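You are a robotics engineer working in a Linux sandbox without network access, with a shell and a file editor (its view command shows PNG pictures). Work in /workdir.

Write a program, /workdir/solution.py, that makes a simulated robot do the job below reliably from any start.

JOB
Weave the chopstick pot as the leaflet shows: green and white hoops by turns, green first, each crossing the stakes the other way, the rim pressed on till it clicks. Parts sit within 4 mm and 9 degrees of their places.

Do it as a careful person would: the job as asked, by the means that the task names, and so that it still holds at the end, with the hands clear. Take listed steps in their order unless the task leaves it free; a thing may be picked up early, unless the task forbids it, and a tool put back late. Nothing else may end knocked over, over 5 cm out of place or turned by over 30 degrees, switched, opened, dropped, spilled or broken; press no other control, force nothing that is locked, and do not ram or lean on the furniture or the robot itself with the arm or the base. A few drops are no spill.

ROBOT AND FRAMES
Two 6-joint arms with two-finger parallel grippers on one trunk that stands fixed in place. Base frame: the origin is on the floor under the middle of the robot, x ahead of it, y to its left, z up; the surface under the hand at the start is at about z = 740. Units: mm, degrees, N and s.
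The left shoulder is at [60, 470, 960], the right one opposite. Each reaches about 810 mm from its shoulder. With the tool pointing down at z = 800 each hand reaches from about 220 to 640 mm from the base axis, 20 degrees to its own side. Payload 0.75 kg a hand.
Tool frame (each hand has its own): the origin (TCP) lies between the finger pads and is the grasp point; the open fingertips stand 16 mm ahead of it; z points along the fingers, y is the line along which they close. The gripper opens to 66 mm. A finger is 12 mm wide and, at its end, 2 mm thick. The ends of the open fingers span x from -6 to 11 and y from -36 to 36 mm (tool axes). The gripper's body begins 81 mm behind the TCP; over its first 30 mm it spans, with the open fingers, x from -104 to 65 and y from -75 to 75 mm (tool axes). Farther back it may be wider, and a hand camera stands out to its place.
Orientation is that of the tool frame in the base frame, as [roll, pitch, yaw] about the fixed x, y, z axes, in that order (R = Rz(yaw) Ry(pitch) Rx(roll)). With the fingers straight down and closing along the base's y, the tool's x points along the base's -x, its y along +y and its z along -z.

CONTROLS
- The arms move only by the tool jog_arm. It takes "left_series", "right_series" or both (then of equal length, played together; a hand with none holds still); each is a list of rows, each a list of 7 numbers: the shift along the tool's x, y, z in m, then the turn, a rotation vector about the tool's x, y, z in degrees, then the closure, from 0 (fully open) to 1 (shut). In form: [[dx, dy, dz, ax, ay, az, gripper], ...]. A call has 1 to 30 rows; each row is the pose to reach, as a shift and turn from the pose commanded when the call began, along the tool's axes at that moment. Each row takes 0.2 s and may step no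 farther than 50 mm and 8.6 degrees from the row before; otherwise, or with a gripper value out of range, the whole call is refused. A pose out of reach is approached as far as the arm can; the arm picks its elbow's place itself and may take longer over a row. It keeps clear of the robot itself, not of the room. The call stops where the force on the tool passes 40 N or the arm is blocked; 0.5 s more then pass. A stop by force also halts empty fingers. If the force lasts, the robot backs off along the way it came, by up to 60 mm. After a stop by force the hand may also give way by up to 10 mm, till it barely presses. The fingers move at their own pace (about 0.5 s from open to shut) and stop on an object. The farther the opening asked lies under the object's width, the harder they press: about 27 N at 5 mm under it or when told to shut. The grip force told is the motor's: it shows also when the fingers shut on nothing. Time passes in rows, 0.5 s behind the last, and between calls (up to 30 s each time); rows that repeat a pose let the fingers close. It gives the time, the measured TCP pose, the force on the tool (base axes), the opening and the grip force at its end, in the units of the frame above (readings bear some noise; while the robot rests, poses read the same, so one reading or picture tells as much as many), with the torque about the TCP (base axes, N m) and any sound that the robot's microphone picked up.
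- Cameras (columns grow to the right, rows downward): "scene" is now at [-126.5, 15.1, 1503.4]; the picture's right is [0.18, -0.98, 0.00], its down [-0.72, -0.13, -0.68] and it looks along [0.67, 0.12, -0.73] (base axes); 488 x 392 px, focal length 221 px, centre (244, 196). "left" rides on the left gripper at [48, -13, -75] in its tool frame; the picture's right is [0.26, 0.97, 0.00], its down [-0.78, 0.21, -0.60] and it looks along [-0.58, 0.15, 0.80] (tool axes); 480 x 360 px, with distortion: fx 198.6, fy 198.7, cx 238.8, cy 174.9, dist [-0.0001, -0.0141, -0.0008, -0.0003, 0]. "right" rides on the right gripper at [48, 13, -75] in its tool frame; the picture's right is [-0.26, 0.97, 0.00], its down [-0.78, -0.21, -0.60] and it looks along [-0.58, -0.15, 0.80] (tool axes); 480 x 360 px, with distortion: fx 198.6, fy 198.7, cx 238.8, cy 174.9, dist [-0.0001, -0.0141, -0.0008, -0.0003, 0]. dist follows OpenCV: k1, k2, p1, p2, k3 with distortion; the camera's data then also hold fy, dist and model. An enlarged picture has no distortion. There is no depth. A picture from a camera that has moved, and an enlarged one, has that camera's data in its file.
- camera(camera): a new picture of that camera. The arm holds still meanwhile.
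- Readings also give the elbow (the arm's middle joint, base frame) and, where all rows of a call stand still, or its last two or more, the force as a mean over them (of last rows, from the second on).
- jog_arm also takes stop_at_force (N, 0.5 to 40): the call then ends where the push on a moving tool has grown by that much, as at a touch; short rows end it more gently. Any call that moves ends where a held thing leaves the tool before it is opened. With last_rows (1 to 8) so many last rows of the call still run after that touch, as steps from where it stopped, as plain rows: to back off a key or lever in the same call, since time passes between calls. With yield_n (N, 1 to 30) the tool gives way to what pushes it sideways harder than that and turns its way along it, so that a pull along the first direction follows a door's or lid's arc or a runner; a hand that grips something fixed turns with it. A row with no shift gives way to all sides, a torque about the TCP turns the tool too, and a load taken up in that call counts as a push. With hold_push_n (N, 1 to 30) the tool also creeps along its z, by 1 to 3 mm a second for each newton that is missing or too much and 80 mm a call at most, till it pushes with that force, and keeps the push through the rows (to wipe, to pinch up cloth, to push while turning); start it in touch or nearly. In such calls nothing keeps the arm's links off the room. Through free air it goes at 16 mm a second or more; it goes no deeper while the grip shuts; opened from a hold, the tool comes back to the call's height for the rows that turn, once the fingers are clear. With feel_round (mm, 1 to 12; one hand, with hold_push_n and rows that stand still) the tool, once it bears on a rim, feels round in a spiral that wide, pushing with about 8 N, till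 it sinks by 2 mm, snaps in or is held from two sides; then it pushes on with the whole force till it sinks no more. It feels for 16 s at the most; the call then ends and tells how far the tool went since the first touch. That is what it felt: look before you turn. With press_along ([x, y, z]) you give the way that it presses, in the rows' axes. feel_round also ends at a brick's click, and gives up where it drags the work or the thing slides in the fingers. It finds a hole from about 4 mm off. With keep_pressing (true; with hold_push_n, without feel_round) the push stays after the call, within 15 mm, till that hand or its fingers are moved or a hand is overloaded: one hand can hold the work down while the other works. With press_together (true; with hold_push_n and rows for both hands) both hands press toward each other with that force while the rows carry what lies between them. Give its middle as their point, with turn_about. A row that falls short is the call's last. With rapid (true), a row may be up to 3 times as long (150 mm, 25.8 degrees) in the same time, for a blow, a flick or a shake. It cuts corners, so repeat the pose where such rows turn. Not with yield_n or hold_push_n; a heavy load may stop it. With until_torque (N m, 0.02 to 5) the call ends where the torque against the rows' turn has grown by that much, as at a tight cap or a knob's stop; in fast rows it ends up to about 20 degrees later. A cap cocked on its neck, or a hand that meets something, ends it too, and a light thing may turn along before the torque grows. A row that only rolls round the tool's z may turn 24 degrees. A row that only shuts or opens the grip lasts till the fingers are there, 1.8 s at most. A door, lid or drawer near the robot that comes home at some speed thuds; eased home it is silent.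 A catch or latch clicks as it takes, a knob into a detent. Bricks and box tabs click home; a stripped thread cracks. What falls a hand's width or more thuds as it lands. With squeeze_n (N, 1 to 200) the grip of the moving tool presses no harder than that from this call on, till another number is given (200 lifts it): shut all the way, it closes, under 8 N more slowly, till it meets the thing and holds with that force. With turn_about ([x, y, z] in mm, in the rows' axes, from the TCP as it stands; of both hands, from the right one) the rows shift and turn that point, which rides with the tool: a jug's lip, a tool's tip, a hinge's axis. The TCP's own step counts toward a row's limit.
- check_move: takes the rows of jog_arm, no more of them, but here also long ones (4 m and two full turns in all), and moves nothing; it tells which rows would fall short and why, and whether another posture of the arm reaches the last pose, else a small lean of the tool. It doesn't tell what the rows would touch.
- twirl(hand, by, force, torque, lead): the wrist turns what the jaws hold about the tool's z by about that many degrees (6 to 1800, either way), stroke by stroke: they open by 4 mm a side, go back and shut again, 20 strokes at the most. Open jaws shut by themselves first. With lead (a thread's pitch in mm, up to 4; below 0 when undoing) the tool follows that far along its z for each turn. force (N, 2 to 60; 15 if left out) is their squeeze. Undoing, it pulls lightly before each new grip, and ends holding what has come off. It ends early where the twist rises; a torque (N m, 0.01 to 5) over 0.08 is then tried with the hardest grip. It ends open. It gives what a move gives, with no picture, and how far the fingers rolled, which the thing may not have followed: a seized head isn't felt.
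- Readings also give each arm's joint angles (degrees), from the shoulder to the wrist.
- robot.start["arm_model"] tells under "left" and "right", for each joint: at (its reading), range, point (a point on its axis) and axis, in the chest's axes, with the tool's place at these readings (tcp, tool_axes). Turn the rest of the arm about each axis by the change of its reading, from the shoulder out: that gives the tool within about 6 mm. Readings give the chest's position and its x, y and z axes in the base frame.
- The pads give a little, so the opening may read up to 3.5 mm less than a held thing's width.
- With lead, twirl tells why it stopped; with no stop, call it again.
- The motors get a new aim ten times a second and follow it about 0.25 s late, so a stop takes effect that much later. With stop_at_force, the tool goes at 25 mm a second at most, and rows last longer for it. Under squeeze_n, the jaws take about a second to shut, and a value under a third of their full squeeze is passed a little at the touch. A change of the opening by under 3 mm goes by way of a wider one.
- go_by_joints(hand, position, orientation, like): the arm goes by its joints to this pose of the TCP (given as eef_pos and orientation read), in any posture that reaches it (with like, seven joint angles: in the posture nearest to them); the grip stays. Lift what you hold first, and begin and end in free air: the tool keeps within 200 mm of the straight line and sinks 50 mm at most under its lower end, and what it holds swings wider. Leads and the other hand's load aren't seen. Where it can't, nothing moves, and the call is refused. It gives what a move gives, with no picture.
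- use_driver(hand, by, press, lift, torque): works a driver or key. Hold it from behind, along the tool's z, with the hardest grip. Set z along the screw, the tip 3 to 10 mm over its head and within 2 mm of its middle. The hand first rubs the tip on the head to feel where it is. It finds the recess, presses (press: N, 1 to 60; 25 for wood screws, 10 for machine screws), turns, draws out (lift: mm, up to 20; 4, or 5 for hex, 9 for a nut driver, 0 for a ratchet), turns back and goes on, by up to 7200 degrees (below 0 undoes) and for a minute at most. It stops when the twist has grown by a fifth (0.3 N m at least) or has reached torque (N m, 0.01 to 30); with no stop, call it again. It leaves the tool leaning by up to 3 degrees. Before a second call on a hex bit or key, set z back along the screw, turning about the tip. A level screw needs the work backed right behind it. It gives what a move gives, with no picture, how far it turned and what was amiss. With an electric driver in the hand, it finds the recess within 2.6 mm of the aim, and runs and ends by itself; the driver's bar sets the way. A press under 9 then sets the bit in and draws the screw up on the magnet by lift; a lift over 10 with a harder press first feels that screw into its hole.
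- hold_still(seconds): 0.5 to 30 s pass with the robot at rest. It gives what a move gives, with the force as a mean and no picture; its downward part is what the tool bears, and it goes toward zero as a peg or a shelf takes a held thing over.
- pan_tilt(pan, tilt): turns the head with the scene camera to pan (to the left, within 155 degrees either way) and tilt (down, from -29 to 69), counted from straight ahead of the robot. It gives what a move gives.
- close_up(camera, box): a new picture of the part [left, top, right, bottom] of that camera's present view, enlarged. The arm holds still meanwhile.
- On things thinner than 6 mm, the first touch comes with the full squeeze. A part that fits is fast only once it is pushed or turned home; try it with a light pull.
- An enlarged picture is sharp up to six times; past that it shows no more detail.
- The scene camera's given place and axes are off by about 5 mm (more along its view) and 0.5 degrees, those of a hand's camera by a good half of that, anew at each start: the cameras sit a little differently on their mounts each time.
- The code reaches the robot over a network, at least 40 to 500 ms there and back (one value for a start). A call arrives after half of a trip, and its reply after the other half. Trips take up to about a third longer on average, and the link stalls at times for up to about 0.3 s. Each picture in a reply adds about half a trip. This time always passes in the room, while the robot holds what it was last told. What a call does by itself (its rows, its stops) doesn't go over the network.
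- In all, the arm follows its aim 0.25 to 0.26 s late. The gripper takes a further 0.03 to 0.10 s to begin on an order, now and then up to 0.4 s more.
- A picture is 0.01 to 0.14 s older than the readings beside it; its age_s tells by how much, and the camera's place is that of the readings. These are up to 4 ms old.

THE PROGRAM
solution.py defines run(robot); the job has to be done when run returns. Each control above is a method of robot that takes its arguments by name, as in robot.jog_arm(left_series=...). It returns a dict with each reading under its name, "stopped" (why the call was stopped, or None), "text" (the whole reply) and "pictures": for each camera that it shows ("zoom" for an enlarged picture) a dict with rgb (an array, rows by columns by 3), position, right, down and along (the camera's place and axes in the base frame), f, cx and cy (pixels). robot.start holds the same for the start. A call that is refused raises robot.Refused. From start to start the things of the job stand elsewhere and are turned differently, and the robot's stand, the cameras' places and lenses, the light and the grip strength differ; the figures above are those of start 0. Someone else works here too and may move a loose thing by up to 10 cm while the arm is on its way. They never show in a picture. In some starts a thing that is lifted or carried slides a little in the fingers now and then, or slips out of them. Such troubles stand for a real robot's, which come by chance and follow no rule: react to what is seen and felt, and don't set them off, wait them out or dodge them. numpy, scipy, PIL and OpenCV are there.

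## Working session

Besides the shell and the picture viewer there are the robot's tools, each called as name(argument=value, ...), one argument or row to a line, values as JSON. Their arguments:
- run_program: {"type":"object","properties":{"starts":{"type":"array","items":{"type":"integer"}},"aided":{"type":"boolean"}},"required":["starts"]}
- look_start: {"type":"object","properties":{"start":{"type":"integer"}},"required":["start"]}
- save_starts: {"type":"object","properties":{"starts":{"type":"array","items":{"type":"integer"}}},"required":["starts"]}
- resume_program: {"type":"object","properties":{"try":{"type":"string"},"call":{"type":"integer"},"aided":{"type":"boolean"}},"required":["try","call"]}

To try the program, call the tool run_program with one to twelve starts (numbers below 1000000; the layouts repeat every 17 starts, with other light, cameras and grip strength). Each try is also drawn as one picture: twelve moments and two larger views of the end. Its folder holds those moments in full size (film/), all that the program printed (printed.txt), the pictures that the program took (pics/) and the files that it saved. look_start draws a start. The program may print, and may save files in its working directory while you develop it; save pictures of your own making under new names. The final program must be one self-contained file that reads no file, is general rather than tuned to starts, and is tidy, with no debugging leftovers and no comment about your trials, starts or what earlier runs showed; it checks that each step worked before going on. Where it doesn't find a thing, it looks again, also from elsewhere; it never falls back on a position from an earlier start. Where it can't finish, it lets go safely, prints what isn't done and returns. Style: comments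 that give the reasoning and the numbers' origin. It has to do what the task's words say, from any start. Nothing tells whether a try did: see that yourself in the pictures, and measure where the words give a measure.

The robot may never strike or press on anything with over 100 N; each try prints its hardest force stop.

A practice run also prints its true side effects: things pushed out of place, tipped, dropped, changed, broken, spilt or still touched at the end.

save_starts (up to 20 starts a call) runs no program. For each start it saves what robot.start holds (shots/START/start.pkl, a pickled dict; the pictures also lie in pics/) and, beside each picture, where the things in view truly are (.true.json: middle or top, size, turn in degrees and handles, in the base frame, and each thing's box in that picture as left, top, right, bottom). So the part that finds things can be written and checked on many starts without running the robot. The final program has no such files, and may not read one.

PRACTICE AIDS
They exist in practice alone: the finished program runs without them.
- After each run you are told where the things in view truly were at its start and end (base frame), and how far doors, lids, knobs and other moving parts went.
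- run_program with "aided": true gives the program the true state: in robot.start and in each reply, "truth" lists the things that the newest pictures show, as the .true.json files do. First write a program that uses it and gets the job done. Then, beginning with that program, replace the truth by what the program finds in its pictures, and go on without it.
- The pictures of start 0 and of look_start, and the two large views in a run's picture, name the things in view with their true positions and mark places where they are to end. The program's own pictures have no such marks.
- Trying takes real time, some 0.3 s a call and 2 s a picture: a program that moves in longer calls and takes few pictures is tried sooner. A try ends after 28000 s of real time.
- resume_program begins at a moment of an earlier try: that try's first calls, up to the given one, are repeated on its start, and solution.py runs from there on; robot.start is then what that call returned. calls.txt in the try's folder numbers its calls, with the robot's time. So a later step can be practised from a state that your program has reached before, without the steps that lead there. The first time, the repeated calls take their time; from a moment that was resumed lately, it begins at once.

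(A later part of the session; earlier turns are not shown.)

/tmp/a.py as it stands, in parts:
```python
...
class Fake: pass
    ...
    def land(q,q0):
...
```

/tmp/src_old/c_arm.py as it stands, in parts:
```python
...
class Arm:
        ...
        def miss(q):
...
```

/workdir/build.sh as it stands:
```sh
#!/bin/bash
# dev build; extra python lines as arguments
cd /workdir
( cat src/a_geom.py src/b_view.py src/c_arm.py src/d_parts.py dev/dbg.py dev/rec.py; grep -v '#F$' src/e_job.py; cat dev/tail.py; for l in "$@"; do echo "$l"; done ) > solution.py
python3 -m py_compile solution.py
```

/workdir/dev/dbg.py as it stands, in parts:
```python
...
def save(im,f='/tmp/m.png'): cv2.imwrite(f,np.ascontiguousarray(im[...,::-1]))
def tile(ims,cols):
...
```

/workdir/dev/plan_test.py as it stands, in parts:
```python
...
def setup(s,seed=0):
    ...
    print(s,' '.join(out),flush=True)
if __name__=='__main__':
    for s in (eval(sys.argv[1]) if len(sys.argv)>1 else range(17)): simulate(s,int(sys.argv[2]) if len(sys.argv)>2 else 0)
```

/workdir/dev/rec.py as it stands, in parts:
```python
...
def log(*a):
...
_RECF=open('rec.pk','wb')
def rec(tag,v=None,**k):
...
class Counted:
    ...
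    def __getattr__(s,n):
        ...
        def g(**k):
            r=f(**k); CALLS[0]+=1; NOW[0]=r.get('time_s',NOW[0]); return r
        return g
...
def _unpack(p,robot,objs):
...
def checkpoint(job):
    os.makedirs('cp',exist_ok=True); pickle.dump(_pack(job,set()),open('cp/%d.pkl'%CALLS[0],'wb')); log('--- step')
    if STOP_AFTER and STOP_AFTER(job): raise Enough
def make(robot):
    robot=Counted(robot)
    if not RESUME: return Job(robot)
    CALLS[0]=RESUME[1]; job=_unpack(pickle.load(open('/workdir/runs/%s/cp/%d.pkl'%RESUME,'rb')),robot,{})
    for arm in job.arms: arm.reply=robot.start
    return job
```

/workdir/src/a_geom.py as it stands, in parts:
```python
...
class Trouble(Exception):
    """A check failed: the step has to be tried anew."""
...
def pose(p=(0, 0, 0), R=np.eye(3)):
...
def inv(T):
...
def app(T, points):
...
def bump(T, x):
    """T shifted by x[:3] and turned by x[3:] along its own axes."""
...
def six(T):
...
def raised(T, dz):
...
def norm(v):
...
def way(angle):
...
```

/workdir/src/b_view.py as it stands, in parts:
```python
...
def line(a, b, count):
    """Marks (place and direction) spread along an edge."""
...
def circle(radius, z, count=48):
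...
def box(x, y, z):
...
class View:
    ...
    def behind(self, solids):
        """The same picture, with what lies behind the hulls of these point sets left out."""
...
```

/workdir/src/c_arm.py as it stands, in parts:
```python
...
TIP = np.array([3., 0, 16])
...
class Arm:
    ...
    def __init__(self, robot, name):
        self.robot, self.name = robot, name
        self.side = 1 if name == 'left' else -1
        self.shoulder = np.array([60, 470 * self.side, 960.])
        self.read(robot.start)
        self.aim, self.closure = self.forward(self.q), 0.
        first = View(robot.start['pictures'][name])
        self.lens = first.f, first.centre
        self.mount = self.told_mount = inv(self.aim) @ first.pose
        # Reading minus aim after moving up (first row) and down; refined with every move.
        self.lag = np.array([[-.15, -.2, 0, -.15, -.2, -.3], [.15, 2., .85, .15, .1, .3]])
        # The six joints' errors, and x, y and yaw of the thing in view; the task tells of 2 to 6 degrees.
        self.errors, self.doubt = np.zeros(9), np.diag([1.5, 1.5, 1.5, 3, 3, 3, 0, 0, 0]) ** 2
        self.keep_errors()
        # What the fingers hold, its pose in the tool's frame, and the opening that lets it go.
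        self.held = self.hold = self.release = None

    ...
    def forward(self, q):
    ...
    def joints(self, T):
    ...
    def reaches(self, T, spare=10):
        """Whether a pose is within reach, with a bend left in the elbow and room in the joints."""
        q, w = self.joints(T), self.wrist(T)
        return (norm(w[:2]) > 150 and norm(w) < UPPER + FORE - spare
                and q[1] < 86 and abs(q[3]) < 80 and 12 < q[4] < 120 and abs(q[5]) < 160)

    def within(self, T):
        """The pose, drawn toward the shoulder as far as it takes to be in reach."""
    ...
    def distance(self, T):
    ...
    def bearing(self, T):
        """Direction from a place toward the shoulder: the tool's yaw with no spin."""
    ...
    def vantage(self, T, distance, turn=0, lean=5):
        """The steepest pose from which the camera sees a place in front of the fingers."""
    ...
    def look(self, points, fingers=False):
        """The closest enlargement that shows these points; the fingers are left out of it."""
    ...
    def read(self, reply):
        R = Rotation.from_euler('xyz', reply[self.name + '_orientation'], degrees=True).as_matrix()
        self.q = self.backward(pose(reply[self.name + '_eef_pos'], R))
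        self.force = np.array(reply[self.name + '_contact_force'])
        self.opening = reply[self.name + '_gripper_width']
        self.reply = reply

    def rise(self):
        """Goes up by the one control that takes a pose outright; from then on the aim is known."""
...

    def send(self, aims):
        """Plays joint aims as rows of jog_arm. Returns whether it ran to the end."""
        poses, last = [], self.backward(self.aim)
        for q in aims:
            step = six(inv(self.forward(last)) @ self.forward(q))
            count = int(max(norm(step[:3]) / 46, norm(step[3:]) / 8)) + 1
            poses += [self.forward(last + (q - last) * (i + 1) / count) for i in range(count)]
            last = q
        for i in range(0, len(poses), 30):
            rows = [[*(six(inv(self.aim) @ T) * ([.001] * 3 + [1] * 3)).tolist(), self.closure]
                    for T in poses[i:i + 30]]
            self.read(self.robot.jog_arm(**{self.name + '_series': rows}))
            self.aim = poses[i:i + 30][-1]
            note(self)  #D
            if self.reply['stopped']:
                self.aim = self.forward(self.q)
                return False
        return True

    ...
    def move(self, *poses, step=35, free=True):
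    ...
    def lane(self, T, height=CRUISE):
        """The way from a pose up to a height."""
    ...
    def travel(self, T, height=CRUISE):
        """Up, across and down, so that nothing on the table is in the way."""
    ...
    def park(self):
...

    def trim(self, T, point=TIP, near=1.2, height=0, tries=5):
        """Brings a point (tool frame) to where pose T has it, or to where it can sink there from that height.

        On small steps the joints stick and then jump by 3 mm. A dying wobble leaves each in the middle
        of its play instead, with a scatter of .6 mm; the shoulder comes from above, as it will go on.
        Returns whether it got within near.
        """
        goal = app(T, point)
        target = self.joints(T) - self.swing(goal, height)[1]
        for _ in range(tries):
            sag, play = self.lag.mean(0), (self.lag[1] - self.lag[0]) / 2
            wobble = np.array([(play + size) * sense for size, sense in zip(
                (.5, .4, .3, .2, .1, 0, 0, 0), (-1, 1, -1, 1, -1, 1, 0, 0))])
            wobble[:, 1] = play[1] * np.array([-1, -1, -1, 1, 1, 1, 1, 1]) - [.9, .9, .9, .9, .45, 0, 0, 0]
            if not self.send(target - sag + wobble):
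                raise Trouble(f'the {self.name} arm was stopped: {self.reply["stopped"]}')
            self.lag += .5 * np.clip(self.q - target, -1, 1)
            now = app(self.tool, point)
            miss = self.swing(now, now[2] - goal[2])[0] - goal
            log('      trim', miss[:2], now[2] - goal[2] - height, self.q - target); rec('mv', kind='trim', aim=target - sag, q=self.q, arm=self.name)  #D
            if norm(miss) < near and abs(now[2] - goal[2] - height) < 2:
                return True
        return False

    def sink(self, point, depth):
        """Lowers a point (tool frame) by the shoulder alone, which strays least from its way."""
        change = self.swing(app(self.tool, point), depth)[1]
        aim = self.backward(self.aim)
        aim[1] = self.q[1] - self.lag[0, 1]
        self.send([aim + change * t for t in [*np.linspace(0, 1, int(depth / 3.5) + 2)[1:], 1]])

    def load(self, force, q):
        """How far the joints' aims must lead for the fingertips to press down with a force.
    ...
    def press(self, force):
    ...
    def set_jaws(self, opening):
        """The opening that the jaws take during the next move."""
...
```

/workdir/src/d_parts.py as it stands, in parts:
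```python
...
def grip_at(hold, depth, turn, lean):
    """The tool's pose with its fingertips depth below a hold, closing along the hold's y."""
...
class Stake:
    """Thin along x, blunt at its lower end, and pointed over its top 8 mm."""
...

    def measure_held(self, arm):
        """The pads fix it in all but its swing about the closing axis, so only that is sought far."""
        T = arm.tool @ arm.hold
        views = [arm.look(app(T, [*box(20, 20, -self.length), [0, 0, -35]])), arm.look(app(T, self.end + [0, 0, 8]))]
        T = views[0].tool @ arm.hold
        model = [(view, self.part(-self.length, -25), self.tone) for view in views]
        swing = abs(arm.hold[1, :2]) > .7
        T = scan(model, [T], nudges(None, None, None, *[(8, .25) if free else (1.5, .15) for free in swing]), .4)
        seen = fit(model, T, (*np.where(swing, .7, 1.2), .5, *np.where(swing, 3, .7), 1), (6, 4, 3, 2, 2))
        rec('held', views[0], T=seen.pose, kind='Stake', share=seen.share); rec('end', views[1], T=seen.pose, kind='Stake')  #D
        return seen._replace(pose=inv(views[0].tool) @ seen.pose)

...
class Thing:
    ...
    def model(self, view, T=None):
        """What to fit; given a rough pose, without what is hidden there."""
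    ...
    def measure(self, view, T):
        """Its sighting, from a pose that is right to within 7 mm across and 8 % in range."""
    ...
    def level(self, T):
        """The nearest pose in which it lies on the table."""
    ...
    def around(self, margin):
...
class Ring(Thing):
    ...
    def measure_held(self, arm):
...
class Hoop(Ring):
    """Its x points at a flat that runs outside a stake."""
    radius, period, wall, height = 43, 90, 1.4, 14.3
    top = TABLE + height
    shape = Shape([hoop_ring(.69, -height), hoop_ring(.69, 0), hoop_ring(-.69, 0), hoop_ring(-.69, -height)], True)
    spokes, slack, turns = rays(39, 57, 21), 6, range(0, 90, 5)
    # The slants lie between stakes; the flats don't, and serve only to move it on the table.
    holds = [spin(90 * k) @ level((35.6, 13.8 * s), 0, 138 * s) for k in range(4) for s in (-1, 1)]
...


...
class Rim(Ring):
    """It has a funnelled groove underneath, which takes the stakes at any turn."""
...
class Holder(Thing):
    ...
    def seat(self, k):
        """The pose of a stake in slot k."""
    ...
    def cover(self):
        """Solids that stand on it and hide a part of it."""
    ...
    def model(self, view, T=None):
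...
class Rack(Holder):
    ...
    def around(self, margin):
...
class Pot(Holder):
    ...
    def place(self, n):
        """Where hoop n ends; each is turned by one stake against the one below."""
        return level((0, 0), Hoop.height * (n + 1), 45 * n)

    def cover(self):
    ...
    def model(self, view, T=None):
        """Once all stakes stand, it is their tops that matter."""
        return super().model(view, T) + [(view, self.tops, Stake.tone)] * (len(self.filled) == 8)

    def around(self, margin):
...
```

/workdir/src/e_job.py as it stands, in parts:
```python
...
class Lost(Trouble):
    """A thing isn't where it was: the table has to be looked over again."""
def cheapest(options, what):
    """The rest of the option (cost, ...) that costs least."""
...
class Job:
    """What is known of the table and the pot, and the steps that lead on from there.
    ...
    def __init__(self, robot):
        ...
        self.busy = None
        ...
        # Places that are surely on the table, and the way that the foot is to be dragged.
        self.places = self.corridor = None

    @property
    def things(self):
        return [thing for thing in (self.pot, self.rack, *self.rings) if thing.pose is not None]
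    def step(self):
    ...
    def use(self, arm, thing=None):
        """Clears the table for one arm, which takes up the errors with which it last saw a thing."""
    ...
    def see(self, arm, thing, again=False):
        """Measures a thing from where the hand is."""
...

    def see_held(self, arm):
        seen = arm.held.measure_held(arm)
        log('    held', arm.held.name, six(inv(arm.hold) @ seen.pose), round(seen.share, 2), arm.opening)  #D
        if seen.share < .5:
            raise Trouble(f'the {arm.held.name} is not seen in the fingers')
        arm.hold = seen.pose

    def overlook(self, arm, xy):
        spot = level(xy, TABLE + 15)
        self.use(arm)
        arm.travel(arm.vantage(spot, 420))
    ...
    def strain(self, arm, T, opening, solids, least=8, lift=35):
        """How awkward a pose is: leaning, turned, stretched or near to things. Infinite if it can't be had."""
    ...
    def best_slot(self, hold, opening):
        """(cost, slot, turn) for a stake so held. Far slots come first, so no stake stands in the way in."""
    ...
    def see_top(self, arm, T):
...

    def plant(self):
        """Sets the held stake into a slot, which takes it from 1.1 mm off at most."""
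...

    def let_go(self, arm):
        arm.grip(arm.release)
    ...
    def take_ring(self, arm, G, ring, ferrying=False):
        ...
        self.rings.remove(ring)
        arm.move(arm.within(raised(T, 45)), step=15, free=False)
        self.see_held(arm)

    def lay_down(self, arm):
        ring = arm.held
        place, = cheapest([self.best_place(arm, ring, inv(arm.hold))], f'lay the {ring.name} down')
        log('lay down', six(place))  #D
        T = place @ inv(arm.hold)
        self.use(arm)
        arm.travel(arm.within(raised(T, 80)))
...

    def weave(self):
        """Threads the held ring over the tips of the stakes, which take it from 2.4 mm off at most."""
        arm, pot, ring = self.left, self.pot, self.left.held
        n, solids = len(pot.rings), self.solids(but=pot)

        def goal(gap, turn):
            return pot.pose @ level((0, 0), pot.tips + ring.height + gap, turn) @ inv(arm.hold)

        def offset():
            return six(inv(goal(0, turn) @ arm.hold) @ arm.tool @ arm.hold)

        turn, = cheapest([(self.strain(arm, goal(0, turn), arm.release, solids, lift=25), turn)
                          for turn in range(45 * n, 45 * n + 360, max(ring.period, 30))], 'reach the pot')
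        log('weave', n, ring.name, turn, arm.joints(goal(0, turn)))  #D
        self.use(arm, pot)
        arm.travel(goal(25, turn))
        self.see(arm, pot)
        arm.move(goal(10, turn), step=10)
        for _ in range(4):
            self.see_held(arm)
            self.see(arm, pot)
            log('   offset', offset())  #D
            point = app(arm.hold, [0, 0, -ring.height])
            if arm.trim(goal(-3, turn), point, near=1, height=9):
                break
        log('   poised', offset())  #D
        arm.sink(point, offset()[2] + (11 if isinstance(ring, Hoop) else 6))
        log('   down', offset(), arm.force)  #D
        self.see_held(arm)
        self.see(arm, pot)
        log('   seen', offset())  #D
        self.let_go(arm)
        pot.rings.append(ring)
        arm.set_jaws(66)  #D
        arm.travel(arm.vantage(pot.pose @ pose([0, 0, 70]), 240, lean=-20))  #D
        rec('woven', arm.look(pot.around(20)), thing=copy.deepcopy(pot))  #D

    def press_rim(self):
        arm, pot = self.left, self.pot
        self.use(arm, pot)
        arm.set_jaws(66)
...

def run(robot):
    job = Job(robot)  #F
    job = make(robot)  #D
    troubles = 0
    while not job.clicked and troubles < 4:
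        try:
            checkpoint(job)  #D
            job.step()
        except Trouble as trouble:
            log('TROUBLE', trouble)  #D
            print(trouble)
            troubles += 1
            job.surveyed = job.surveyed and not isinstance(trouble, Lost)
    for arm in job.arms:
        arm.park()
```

```bash
cd /workdir && cp -r src /tmp/src_020 && python3 - <<'EOF'
import re
def sub(f,a,b,n=1):
    s=open(f).read(); assert s.count(a)>=1,(f,a); assert n!=1 or s.count(a)==1,(f,a,s.count(a)); open(f,'w').write(s.replace(a,b))
A='src/c_arm.py'; D='src/d_parts.py'; E='src/e_job.py'
sub(A,"and q[1] < 86 and abs","and q[1] < 66 and abs")
sub(A,'''"""Whether a pose is within reach, with a bend left in the elbow and room in the joints."""''',
'''"""Whether a pose is within reach, with a bend left in the elbow and room in the joints.

        The shoulder's range ends at 70 degrees, and the aims lead by up to 4.
        """''')
sub(A,'''        self.read(robot.start)
''','''        self.heard = ''
        self.read(robot.start)
''')
sub(A,'''        self.reply = reply
''','''        self.heard += reply.get('heard') or ''
        self.reply = reply
''')
sub(A,'''            if self.reply['stopped']:
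                self.aim = self.forward(self.q)
                return False
''','''            if self.reply['stopped'] or 'out of reach' in self.reply['text']:
                self.aim = self.forward(self.q)
                return False
''')
s=open(A).read()
i=s.index("    def trim(self"); j=s.index("    def sink(self")
s=s[:i]+'''    def miss(self, T, point):
        """Where a point (tool frame) would land if it sank now, and its height; both from where pose T has it."""
        now, goal = app(self.tool, point), app(T, point)
        return (self.swing(now, now[2] - goal[2])[0] - goal)[:2], now[2] - goal[2]

    def trim(self, T, point=TIP, near=1.2, height=0, tries=5):
        """Brings a point (tool frame) to where pose T has it, or to where it can sink there from that height.

        On small steps the joints stick and then jump by 3 mm. A dying wobble leaves each in the middle
        of its play instead, with a scatter of .6 mm; the shoulder comes from above, as it will go on.
        Returns whether it got within near.
        """
        target = self.joints(T) - self.swing(app(T, point), height)[1]
        for _ in range(tries):
            sag, play = self.lag.mean(0), (self.lag[1] - self.lag[0]) / 2
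            wobble = np.array([(play + size) * sense for size, sense in zip(
                (.5, .4, .3, .2, .1, 0, 0, 0), (-1, 1, -1, 1, -1, 1, 0, 0))])
            wobble[:, 1] = play[1] * np.array([-1, -1, -1, 1, 1, 1, 1, 1]) - [.9, .9, .9, .9, .45, 0, 0, 0]
            if not self.send(target - sag + wobble):
                raise Trouble(f'the {self.name} arm was stopped: {self.reply["stopped"]}')
            self.lag += .5 * np.clip(self.q - target, -1, 1)
            aside, above = self.miss(T, point)
            log('      trim', aside, above - height, self.q - target); rec('mv', kind='trim', aim=target - sag, q=self.q, arm=self.name)  #D
            if norm(aside) < near and abs(above - height) < 2:
                return True
        return False

'''+s[j:]
open(A,'w').write(s)

# parts
sub(D,'''    def measure_held(self, arm):
        """The pads fix it in all but its swing about the closing axis, so only that is sought far."""
        T = arm.tool @ arm.hold
        views = [arm.look(app(T, [*box(20, 20, -self.length), [0, 0, -35]])), arm.look(app(T, self.end + [0, 0, 8]))]
''','''    def measure_held(self, arm, others):
        """The pads fix it in all but its swing about the closing axis, so only that is sought far."""
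        views = [arm.look(app(arm.tool @ arm.hold, points)).behind(others)
                 for points in ([*box(20, 20, -self.length), [0, 0, -35]], self.end + [0, 0, 8])]
''')
sub(D,'''    def measure_held(self, arm):
        view = arm.look(app(arm.tool @ arm.hold, np.vstack([circle(52, z, 12) for z in (5, -20)])))
        # It may have swung about the fingertips, mostly about the closing axis.
        tips = view.tool @ pose(TIP)
        starts = [bump(tips, [0, 0, 0, 0, swing, turn]) @ pose(-TIP) @ arm.hold
                  for swing in (0, -6, 6, -12, 12) for turn in (0, -4, 4, -8, 8)]
''','''    def measure_held(self, arm, others):
        view = arm.look(app(arm.tool @ arm.hold, np.vstack([circle(52, z, 12) for z in (5, -20)])))
        # It may have swung about the fingertips, mostly about the closing axis.
        tips = view.tool @ pose(TIP)
        starts = [bump(tips, [0, 0, 0, *turns]) @ pose(-TIP) @ arm.hold
                  for turns in itertools.product((0, -4, 4), (0, -5, 5, -10, 10, -15, 15), (0, -4, 4))]
''')
sub(D,'''        return level((0, 0), Hoop.height * (n + 1), 45 * n)
''','''        return level((0, 0), Hoop.pitch * (n + 1), 45 * n)
''')
sub(D,"radius, period, wall, height = 43, 90, 1.4, 14.3","radius, period, wall, height, pitch = 43, 90, 1.4, 14.3, 15")
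sub(D,'''        return super().model(view, T) + [(view, self.tops, Stake.tone)] * (len(self.filled) == 8)
''','''        # From the fourth hoop on they are seen against green rather than against the foot.
        tone = Stake.tone if len(self.rings) < 4 else np.array([.3, 1.2, -1.5])
        return super().model(view, T) + [(view, self.tops, tone)] * (len(self.filled) == 8)
''')
EOF
grep -n "cover" src/*.py
```

```text
src/d_parts.py:186:    def cover(self):
src/d_parts.py:192:        return [(view if T is None else view.behind(app(T, c) for c in self.cover()), self.outline, self.tone)]
src/d_parts.py:241:    def cover(self):
src/d_parts.py:243:        return super().cover() + ([np.vstack(hoops)] if hoops else [])
src/e_job.py:5:# Middles of the pictures that cover the table within the arms' reach, each 230 mm to all sides.
```

```bash
cd /workdir && python3 - <<'EOF'
def sub(f,a,b,n=1):
    s=open(f).read(); assert s.count(a)>=1,(f,a); assert n!=1 or s.count(a)==1,(f,a,s.count(a)); open(f,'w').write(s.replace(a,b))
def between(f,a,b,new):
    s=open(f).read(); i=s.index(a); j=s.index(b,i) if b else len(s); open(f,'w').write(s[:i]+new+s[j:])
E='src/e_job.py'
sub(E,'''        self.places = self.corridor = None
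''','''        self.places = self.corridor = None
        # How far a stake lands from where it was poised; learnt from every miss.
        self.drift = None
''')
between(E,"    def see_held(self","    def overlook(",'''    def see_held(self, arm):
        """Measures how the thing sits in the fingers. Returns whether it was seen there."""
        seen = arm.held.measure_held(arm, [app(self.pot.pose, solid) for solid in self.pot.cover()])
        log('    held', arm.held.name, six(inv(arm.hold) @ seen.pose), round(seen.share, 2), arm.opening)  #D
        if seen.share > .55:
            arm.hold = seen.pose
        return seen.share > .55

''')
between(E,"    def plant(self)","    def let_go(",'''    def poise(self, goal, point, near):
        """Hovers 7 mm up, so that a point of the held thing will land within near of where goal() has it.

        The gears have play that the readings don't show, so only a picture after the last move counts.
        Returns where it will land.
        """
        arm = self.left
        for _ in range(8):
            arm.trim(goal(), point, near, height=7)
            self.see(arm, self.pot)
            aside, above = arm.miss(goal(), point)
            log('     poised', aside, above)  #D
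            if norm(aside) < 1.2 * near and abs(above - 7) < 3:
                return aside
        raise Trouble(f'the {arm.held.name} cannot be brought over its place')

    def plant(self):
        """Sets the held stake into a slot, which takes it from 1.1 mm off at most.

        The stake bends rather than slides, so after a miss it is lifted and aimed anew.
        """
        arm, pot = self.left, self.pot
        cost, k, turn = self.best_slot(arm.hold, arm.release)
        cheapest([(cost,)], 'reach a slot')
        log('plant', k, turn)  #D
        if self.drift is None:
            # The arm gives outward as it sinks.
            self.drift = -.8 * way(arm.bearing(pot.pose))[:2]

        def goal(height, aside=(0, 0)):
            """The tool's pose with the stake's end that high over the slot's mouth."""
            return pose([*aside, 0]) @ pot.pose @ pot.slots[k] @ level((0, 0), Stake.length + height, turn) @ inv(arm.hold)

        def end():
            return app(arm.tool @ arm.hold, Stake.end) - (pot.pose @ pot.slots[k])[:3, 3]

        self.use(arm, pot)
        # Its end passes 15 mm over the other stakes.
        aloft = goal(pot.tips + 15)
        arm.travel(arm.within(aloft), aloft[2, 3])
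        self.check_grip(arm)
        self.see(arm, pot)
        arm.move(*arm.lane(goal(14), aloft[2, 3])[::-1], goal(14))
        self.see_held(arm)
        self.see(arm, pot)
        for _ in range(8):
            point = app(arm.hold, Stake.end)
            aimed = self.poise(lambda: goal(0, -self.drift), point, .7) - self.drift
            arm.sink(point, end()[2] + 8)
            log('   sunk', end(), 'aimed', aimed, 'drift', self.drift, arm.force)  #D
            if end()[2] < -2.5:
                arm.move(goal(2 - pot.depth), step=5, free=False)
                log('   in', end(), arm.force)  #D
                if end()[2] < -12:
                    break
            self.see(arm, pot)
            if self.see_held(arm):
                # The end lies where the camera's ray through it meets the top of the foot.
                ray = app(arm.tool @ arm.hold, Stake.end) - (arm.tool @ arm.mount)[:3, 3]
                landed = (end() - ray * end()[2] / ray[2])[:2]
                self.drift += .5 * np.clip(landed - aimed - self.drift, -3, 3)
                log('   blocked', end(), 'landed', landed)  #D
            arm.move(goal(12), step=8, free=False)
            self.check_grip(arm)
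            self.see_held(arm)
        else:
            raise Trouble('the stake does not find its slot')
        for force in (10, 18):
            arm.press(force)
            log('   pressed', force, end(), arm.force)  #D
        self.let_go(arm)
        pot.filled.add(k)
        self.see(arm, pot)
        if self.see_top(arm, pot.pose @ pot.seat(k)).share < .5:
            log('   NOT SEEN')  #D

    def check_grip(self, arm):
        """Empty jaws read 0; on a stake they read 1 mm or more."""
        if arm.opening < .5:
            arm.held = None
            raise Lost('the stake is not in the fingers')

''')
sub(E,'''        arm.move(arm.within(raised(T, 45)), step=15, free=False)
        self.see_held(arm)
''','''        arm.move(arm.within(raised(T, 45)), step=15, free=False)
        self.check_ring(arm)

    def check_ring(self, arm):
        """A ring that isn't seen may yet hang askew in the fingers, so they open only at the table."""
        if not self.see_held(arm):
            self.ferrying = True
            raise Trouble(f'the {arm.held.name} is not seen in the fingers')
''')
between(E,"    def weave(self)","def run(robot)",'''    def weave(self):
        """Threads the held ring over the tips of the stakes, which take it from 2.4 mm off at most."""
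        arm, pot, ring = self.left, self.pot, self.left.held
        n, solids = len(pot.rings), self.solids(but=pot)

        def goal(gap, turn):
            return pot.pose @ level((0, 0), pot.tips + ring.height + gap, turn) @ inv(arm.hold)

        def gaps():
            """Heights over the tips all round the ring's lower edge."""
            return app(inv(pot.pose) @ arm.tool @ arm.hold, circle(38, -ring.height, 8))[:, 2] - pot.tips

        def offset():  #D
            return six(inv(goal(0, turn) @ arm.hold) @ arm.tool @ arm.hold)  #D

        # Should it fail, the ring is laid down and gripped anew.
        self.ferrying = True
        turn, = cheapest([(self.strain(arm, goal(0, turn), arm.release, solids, lift=25), turn)
                          for turn in range(45 * n, 45 * n + 360, max(ring.period, 30))], 'reach the pot')
        log('weave', n, ring.name, turn, arm.joints(goal(0, turn)), 'side', arm.hold[:3, 3])  #D
        self.use(arm, pot)
        arm.travel(goal(25, turn))
        self.see(arm, pot)
        for _ in range(4):
            arm.move(goal(14, turn), step=8, free=False)
            self.check_ring(arm)
            self.see(arm, pot)
            point = app(arm.hold, [0, 0, -ring.height])
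            self.poise(lambda: goal(0, turn), point, .8)
            log('   poised', offset())  #D
            for depth in (5, 8):
                arm.sink(point, gaps().mean() + depth)
                log('   down', offset(), arm.force)  #D
                self.see(arm, pot)
                seen = self.see_held(arm)
                log('   seen', offset(), gaps().min(), gaps().max())  #D
                # A tip in the way stops the hand, or tilts the ring in the fingers.
                if not seen or gaps().max() < -2.5 or np.ptp(gaps()) > 3.5:
                    break
            if seen and gaps().max() < -2.5 and np.ptp(gaps()) < 4.5:
                break
        else:
            arm.move(goal(14, turn), step=8, free=False)
            raise Trouble(f'the {ring.name} does not go over the stakes')
        if isinstance(ring, Hoop):
            arm.sink(point, max(3, gaps().mean() + 12))
        log('   deep', offset(), arm.force)  #D
        self.let_go(arm)
        pot.rings.append(ring)
        arm.set_jaws(66)  #D
        arm.travel(arm.vantage(pot.pose @ pose([0, 0, 70]), 240, lean=-20))  #D
        rec('woven', arm.look(pot.around(20)), thing=copy.deepcopy(pot))  #D

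    def press_rim(self):
        arm, pot = self.left, self.pot
        self.use(arm, pot)
        arm.set_jaws(66)
        arm.heard = ''
        for force, side in itertools.product((10, 20, 30), (1, -1)):
            top = level(app(pot.pose, [0, 0, pot.tips])[:2], pot.pose[2, 3] + pot.tips + 8, arm.bearing(pot.pose))
            T = grip_at(top @ pose([15 * side, 0, 0]), 0, 0, 0)
            arm.travel(raised(T, 12), 0)
            arm.trim(raised(T, 12))
            view = self.look(arm, app(top, circle(55, 0)))
            seen = Rim().measure(view, top)
            rec('rim', view, T=seen.pose, kind='Rim', share=seen.share); log('  rim', six(inv(top) @ seen.pose), seen.share)  #D
            arm.move(raised(T, -4), step=4, free=False)
            log('  touch', six(inv(T) @ arm.tool), arm.force)  #D
            arm.press(force)
            log('  press', force, side, six(inv(T) @ arm.tool), arm.force, arm.heard)  #D
            arm.move(raised(T, 12), step=6, free=False)
        arm.travel(arm.vantage(pot.pose @ pose([0, 0, 70]), 240, lean=-20))  #D
        rec('woven', arm.look(pot.around(20)), thing=copy.deepcopy(pot))  #D
        self.clicked = True


''')
between(E,"def run(robot)",None,'''def run(robot):
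    job = Job(robot)  #F
    job = make(robot)  #D
    troubles = 0
    while not job.clicked and troubles < 5:
        try:
            checkpoint(job)  #D
            job.step()
        except Trouble as trouble:
            log('TROUBLE', trouble)  #D
            print(trouble)
            troubles += 1
            job.surveyed = job.surveyed and not isinstance(trouble, Lost)
            job.busy.recover()
    for arm in job.arms:
        arm.park()
''')
A='src/c_arm.py'
sub(A,'''    def send(self, aims):''','''    def recover(self):
        """Gets clear of the table, and sure of the aim again, which a stop leaves in doubt."""
        self.move(*self.lane(self.tool, 1020), step=15, free=False)
        self.rise()

    def send(self, aims):''')
between('dev/rec.py',"def make(robot)",None,'''def make(robot):
    robot=Counted(robot)
    if robot.start['time_s']<1: return Job(robot)
    def when(r): return float([l for l in open('/workdir/runs/%s/calls.txt'%r[0]) if l.split()[0]==str(r[1])][0].split()[1])
    r=min(RESUME,key=lambda r:abs(when(r)-robot.start['time_s']))
    CALLS[0]=r[1]; job=_unpack(pickle.load(open('/workdir/runs/%s/cp/%d.pkl'%r,'rb')),robot,{})
    for arm in job.arms: arm.reply=robot.start; arm.__dict__.setdefault('heard','')
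    fresh=Job.__new__(Job); Arm_=globals()['Arm']; globals()['Arm']=lambda *a:None; fresh.__init__(None); globals()['Arm']=Arm_
    for k,v in fresh.__dict__.items(): job.__dict__.setdefault(k,v)
    log('resumed',r)
    return job
''')
sub('dev/rec.py',"r=f(**k); CALLS[0]+=1;","r=f(**k); CALLS[0]+=1; TRUTH[0]=r.get('truth',TRUTH[0]);")
sub('dev/rec.py',"REC=[];","REC=[]; TRUTH=[None];")
sub('dev/rec.py',"    if STOP_AFTER and","    if TRUTH[0] is not None: pickle.dump(dict(tag='truth',call=CALLS[0],truth=TRUTH[0]),_RECF); _RECF.flush()\n    if STOP_AFTER and")
EOF
./build.sh && timeout 570 python3 dev/plan_test.py; grep -n "step" runs/020_start5/log.txt | sed -n 15,24p;  grep -n "step" runs/020_start14/log.txt | sed -n 17,24p
```

```text
0 drag47/0(0.5s) pot505 5 4 6 3 7 2 0 1 [g0:1] [w15:17] [g0:0] wR0>559 [w0:3] [g0:1] wR0>559 [w0:3] [g0:0] wR0>559 [w0:3] rR0>559 [r0:0]
1 drag99/10(0.7s) pot495 5 6 4 7 3 0 2 1 [g0:0] wR0>616 wR0>616 wR0>616 wR0>616 wR0>616 wR0>616 wR0>616 wR0>616 wR0>616 wR0>616 wR0>616 wR0>616 wR0>616 wR0>616 wR0>616 wR0>616 wR0>616 wR0>616 wR0>616 wR0>616 wR0>616 wR0>616 wR0>616 wR0>616 wR0>616 wR0>616 wR0>616 wR0>616 wR0>616
2 drag79/0(1.6s) pot497 2 3 1 4 0 5 7 6 [g0:3] [w15:15] [g0:2] wR0>594 [w8:9] [g0:3] wR0>580 wR0>580 wR0>580 wR0>580 wR0>580 wR0>580 wR0>580 wR0>580 wR0>580 wR0>580 wR0>580 wR0>580 wR0>580 wR0>580 wR0>580 wR0>580 wR0>580 wR0>580 wR0>580 wR0>580 wR0>580 wR0>580 wR0>580 wR0>580
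3 pot481 7 6 0 5 1 4 2 3 [g0:2] [w0:2] [g0:2] [w15:16] [g0:1] wR0>541 [w0:2] [g0:1] wR0>537 [w0:1] rR0>541 [r0:0]
4 pot473 7 0 6 1 5 2 4 3 [g0:1] [w0:3] [g0:1] wR0>608 wR0>608 wR0>608 wR0>608 wR0>608 wR0>608 wR0>608 wR0>608 wR0>608 wR0>608 wR0>608 wR0>608 wR0>608 wR0>608 wR0>608 wR0>608 wR0>608 wR0>608 wR0>608 wR0>608 wR0>608 wR0>608 wR0>608 wR0>608 wR0>608 wR0>608 wR0>608
5 gL0>381 drag170/35(0.5s) pot502 0 1 7 2 6 3 5/9 4/18 [g0:1] [w0:2] [g0:1] wR0>533 [w0:2] [g0:2] wR0>533 [w0:2] [g0:1] wR0>533 [w0:2] rR0>533 [r0:0]
6 drag128/10(0.7s) pot494 3 4 2 5 1 6 0 7/9 [g0:1] wR0>612 [w8:11] [g0:1] wR0>575 [w0:2] [g0:1] wR0>575 [w0:2] [g0:1] wR0>596 [w8:10] rR0>587 [r0:1]
7 pot523 0 1 7 2 6 3 5 4 [g0:2] wR10>559 [w0:1] [g0:2] wR0>546 [w0:1] [g0:2] wR0>546 [w0:1] [g0:2] wR0>559 [w0:2] rR0>546 [r0:0]
8 pot458 3 4 2 5 1 6 0 7 [g0:1] [w0:2] [g0:1] [w0:2] [g0:1] wR0>527 [w0:2] [g8:9] wR0>527 [w0:2] rR0>539 [r0:0]
9 gL0>411 drag158/30(0.6s) pot498 1 0 2 7 3 6/9 4w/24 5w/24 [g0:0] wR0>638 wR0>638 wR0>638 wR0>638 wR0>638 wR0>638 wR0>638 wR0>638 wR0>638 wR0>638 wR0>638 wR0>638 wR0>638 wR0>638 wR0>638 wR0>638 wR0>638 wR0>638 wR0>638 wR0>638 wR0>638 wR0>638 wR0>638 wR0>638 wR0>638 wR0>638 wR0>638 wR0>638 wR0>638
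10 drag33/0(0.7s) pot505 4 5 3 6 2 7 1 0 [g0:1] wR0>579 [w0:1] [g0:2] wR0>578 [w0:2] [g0:2] wR0>573 [w8:9] [g0:2] wR0>573 [w0:2] rR0>573 [r8:9]
11 FAIL no way to bring the foot within reach
12 drag146/25(0.4s) pot496 6 7 5 0 4 1 3 2w/24 [g0:2] wR0>626 [w15:17] [g0:2] wR0>626 [w15:17] [g0:2] wR0>626 [w15:17] [g0:3] wR0>626 [w15:17] rR0>626 rL20>409 [r0:0]
13 drag125/20(0.4s) pot496 1 2 0 3 7 4 6 5 [g0:1] wR0>600 wR0>600 wR0>600 wR0>600 wR0>600 wR0>600 wR0>600 wR0>600 wR0>600 wR0>600 wR0>600 wR0>600 wR0>600 wR0>600 wR0>600 wR0>600 wR0>600 wR0>600 wR0>600 wR0>600 wR0>600 wR0>600 wR0>600 wR0>600 wR0>600 wR0>600 wR0>600 wR0>600 wR0>600
14 drag54/0(0.6s) pot495 5 6 4 7 3 0 2 1 [g0:0] wR0>583 [w8:11] [g0:0] wR0>608 [w8:11] [g0:0] wR0>608 [w8:11] [g0:0] wR0>608 [w15:19] rR20>608 [r15:16]
15 pot482 3 4 2 5 1 6 0 7 [g0:1] [w0:2] [g0:0] wR0>539 [w0:2] [g0:1] wR0>539 [w0:3] [g15:20] wR0>539 [w8:11] rR0>539 [r0:1]
16 pot491 7 0 6 1 5 2 4 3 [g0:0] [w0:2] [g0:1] [w0:3] [g0:1] wR0>479 [w0:2] [g0:1] wR0>487 [w0:3] [r8:9]
336: 390   692 --- step
343: 398   708 --- step
356: 413   732 --- step
364: 422   751 --- step
377: 437   776 --- step
386: 447   798 --- step
401: 464   827 --- step
409: 473   845 --- step
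428: 496   885 --- step
435: 505   904 --- step
327: 381   861 --- step
341: 398   896 --- step
348: 407   920 --- step
378: 442   995 --- step
388: 454  1026 --- step
404: 470  1064 --- step
417: 484  1095 --- step
439: 505  1144 --- step
```

```bash
cd /workdir && cat > /tmp/lay.py <<'EOF'
import sys; sys.argv=['x']
src=open('/workdir/dev/plan_test.py').read().split("if __name__=='__main__'")[0]; exec(src)
ims=[]
for s in range(17):
    J=setup(s); im=np.full((290,400,3),255,np.uint8); k=.33
    P=lambda c:(int(230-c[1]*k),int(285-c[0]*k))
    for sh in (J.left.shoulder,J.right.shoulder):
        for r,c in ((590,(150,150,255)),(660,(200,200,200))): cv2.circle(im,P(sh),int(r*k),c,1)
    for p in J.places: im[P(p)[1],P(p)[0]]=(0,0,0)
    cv2.circle(im,P(J.pot.pose[:3,3]),int(50*k),(160,80,0),-1)
    cv2.fillConvexPoly(im,np.array([P(c) for c in J.rack.around(0)]),(220,170,60))
    for i,t in enumerate(J.rings): cv2.circle(im,P(t.pose[:3,3]),int(43*k),(0,160,0) if i<4 else (120,120,120) if i<7 else (230,200,0),2 if i<7 else 1)
    for x in (200,300): cv2.line(im,P((x,700)),P((x,-500)),(220,220,220))
    cv2.putText(im,'%d foot %d'%(s,J.left.distance(J.pot.pose)),(5,20),0,.6,(0,0,0)); cv2.rectangle(im,(0,0),(399,289),(0,0,0)); ims.append(im)
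save(tile(ims,5))
EOF
python3 /tmp/lay.py
```

```text
(no output)
```

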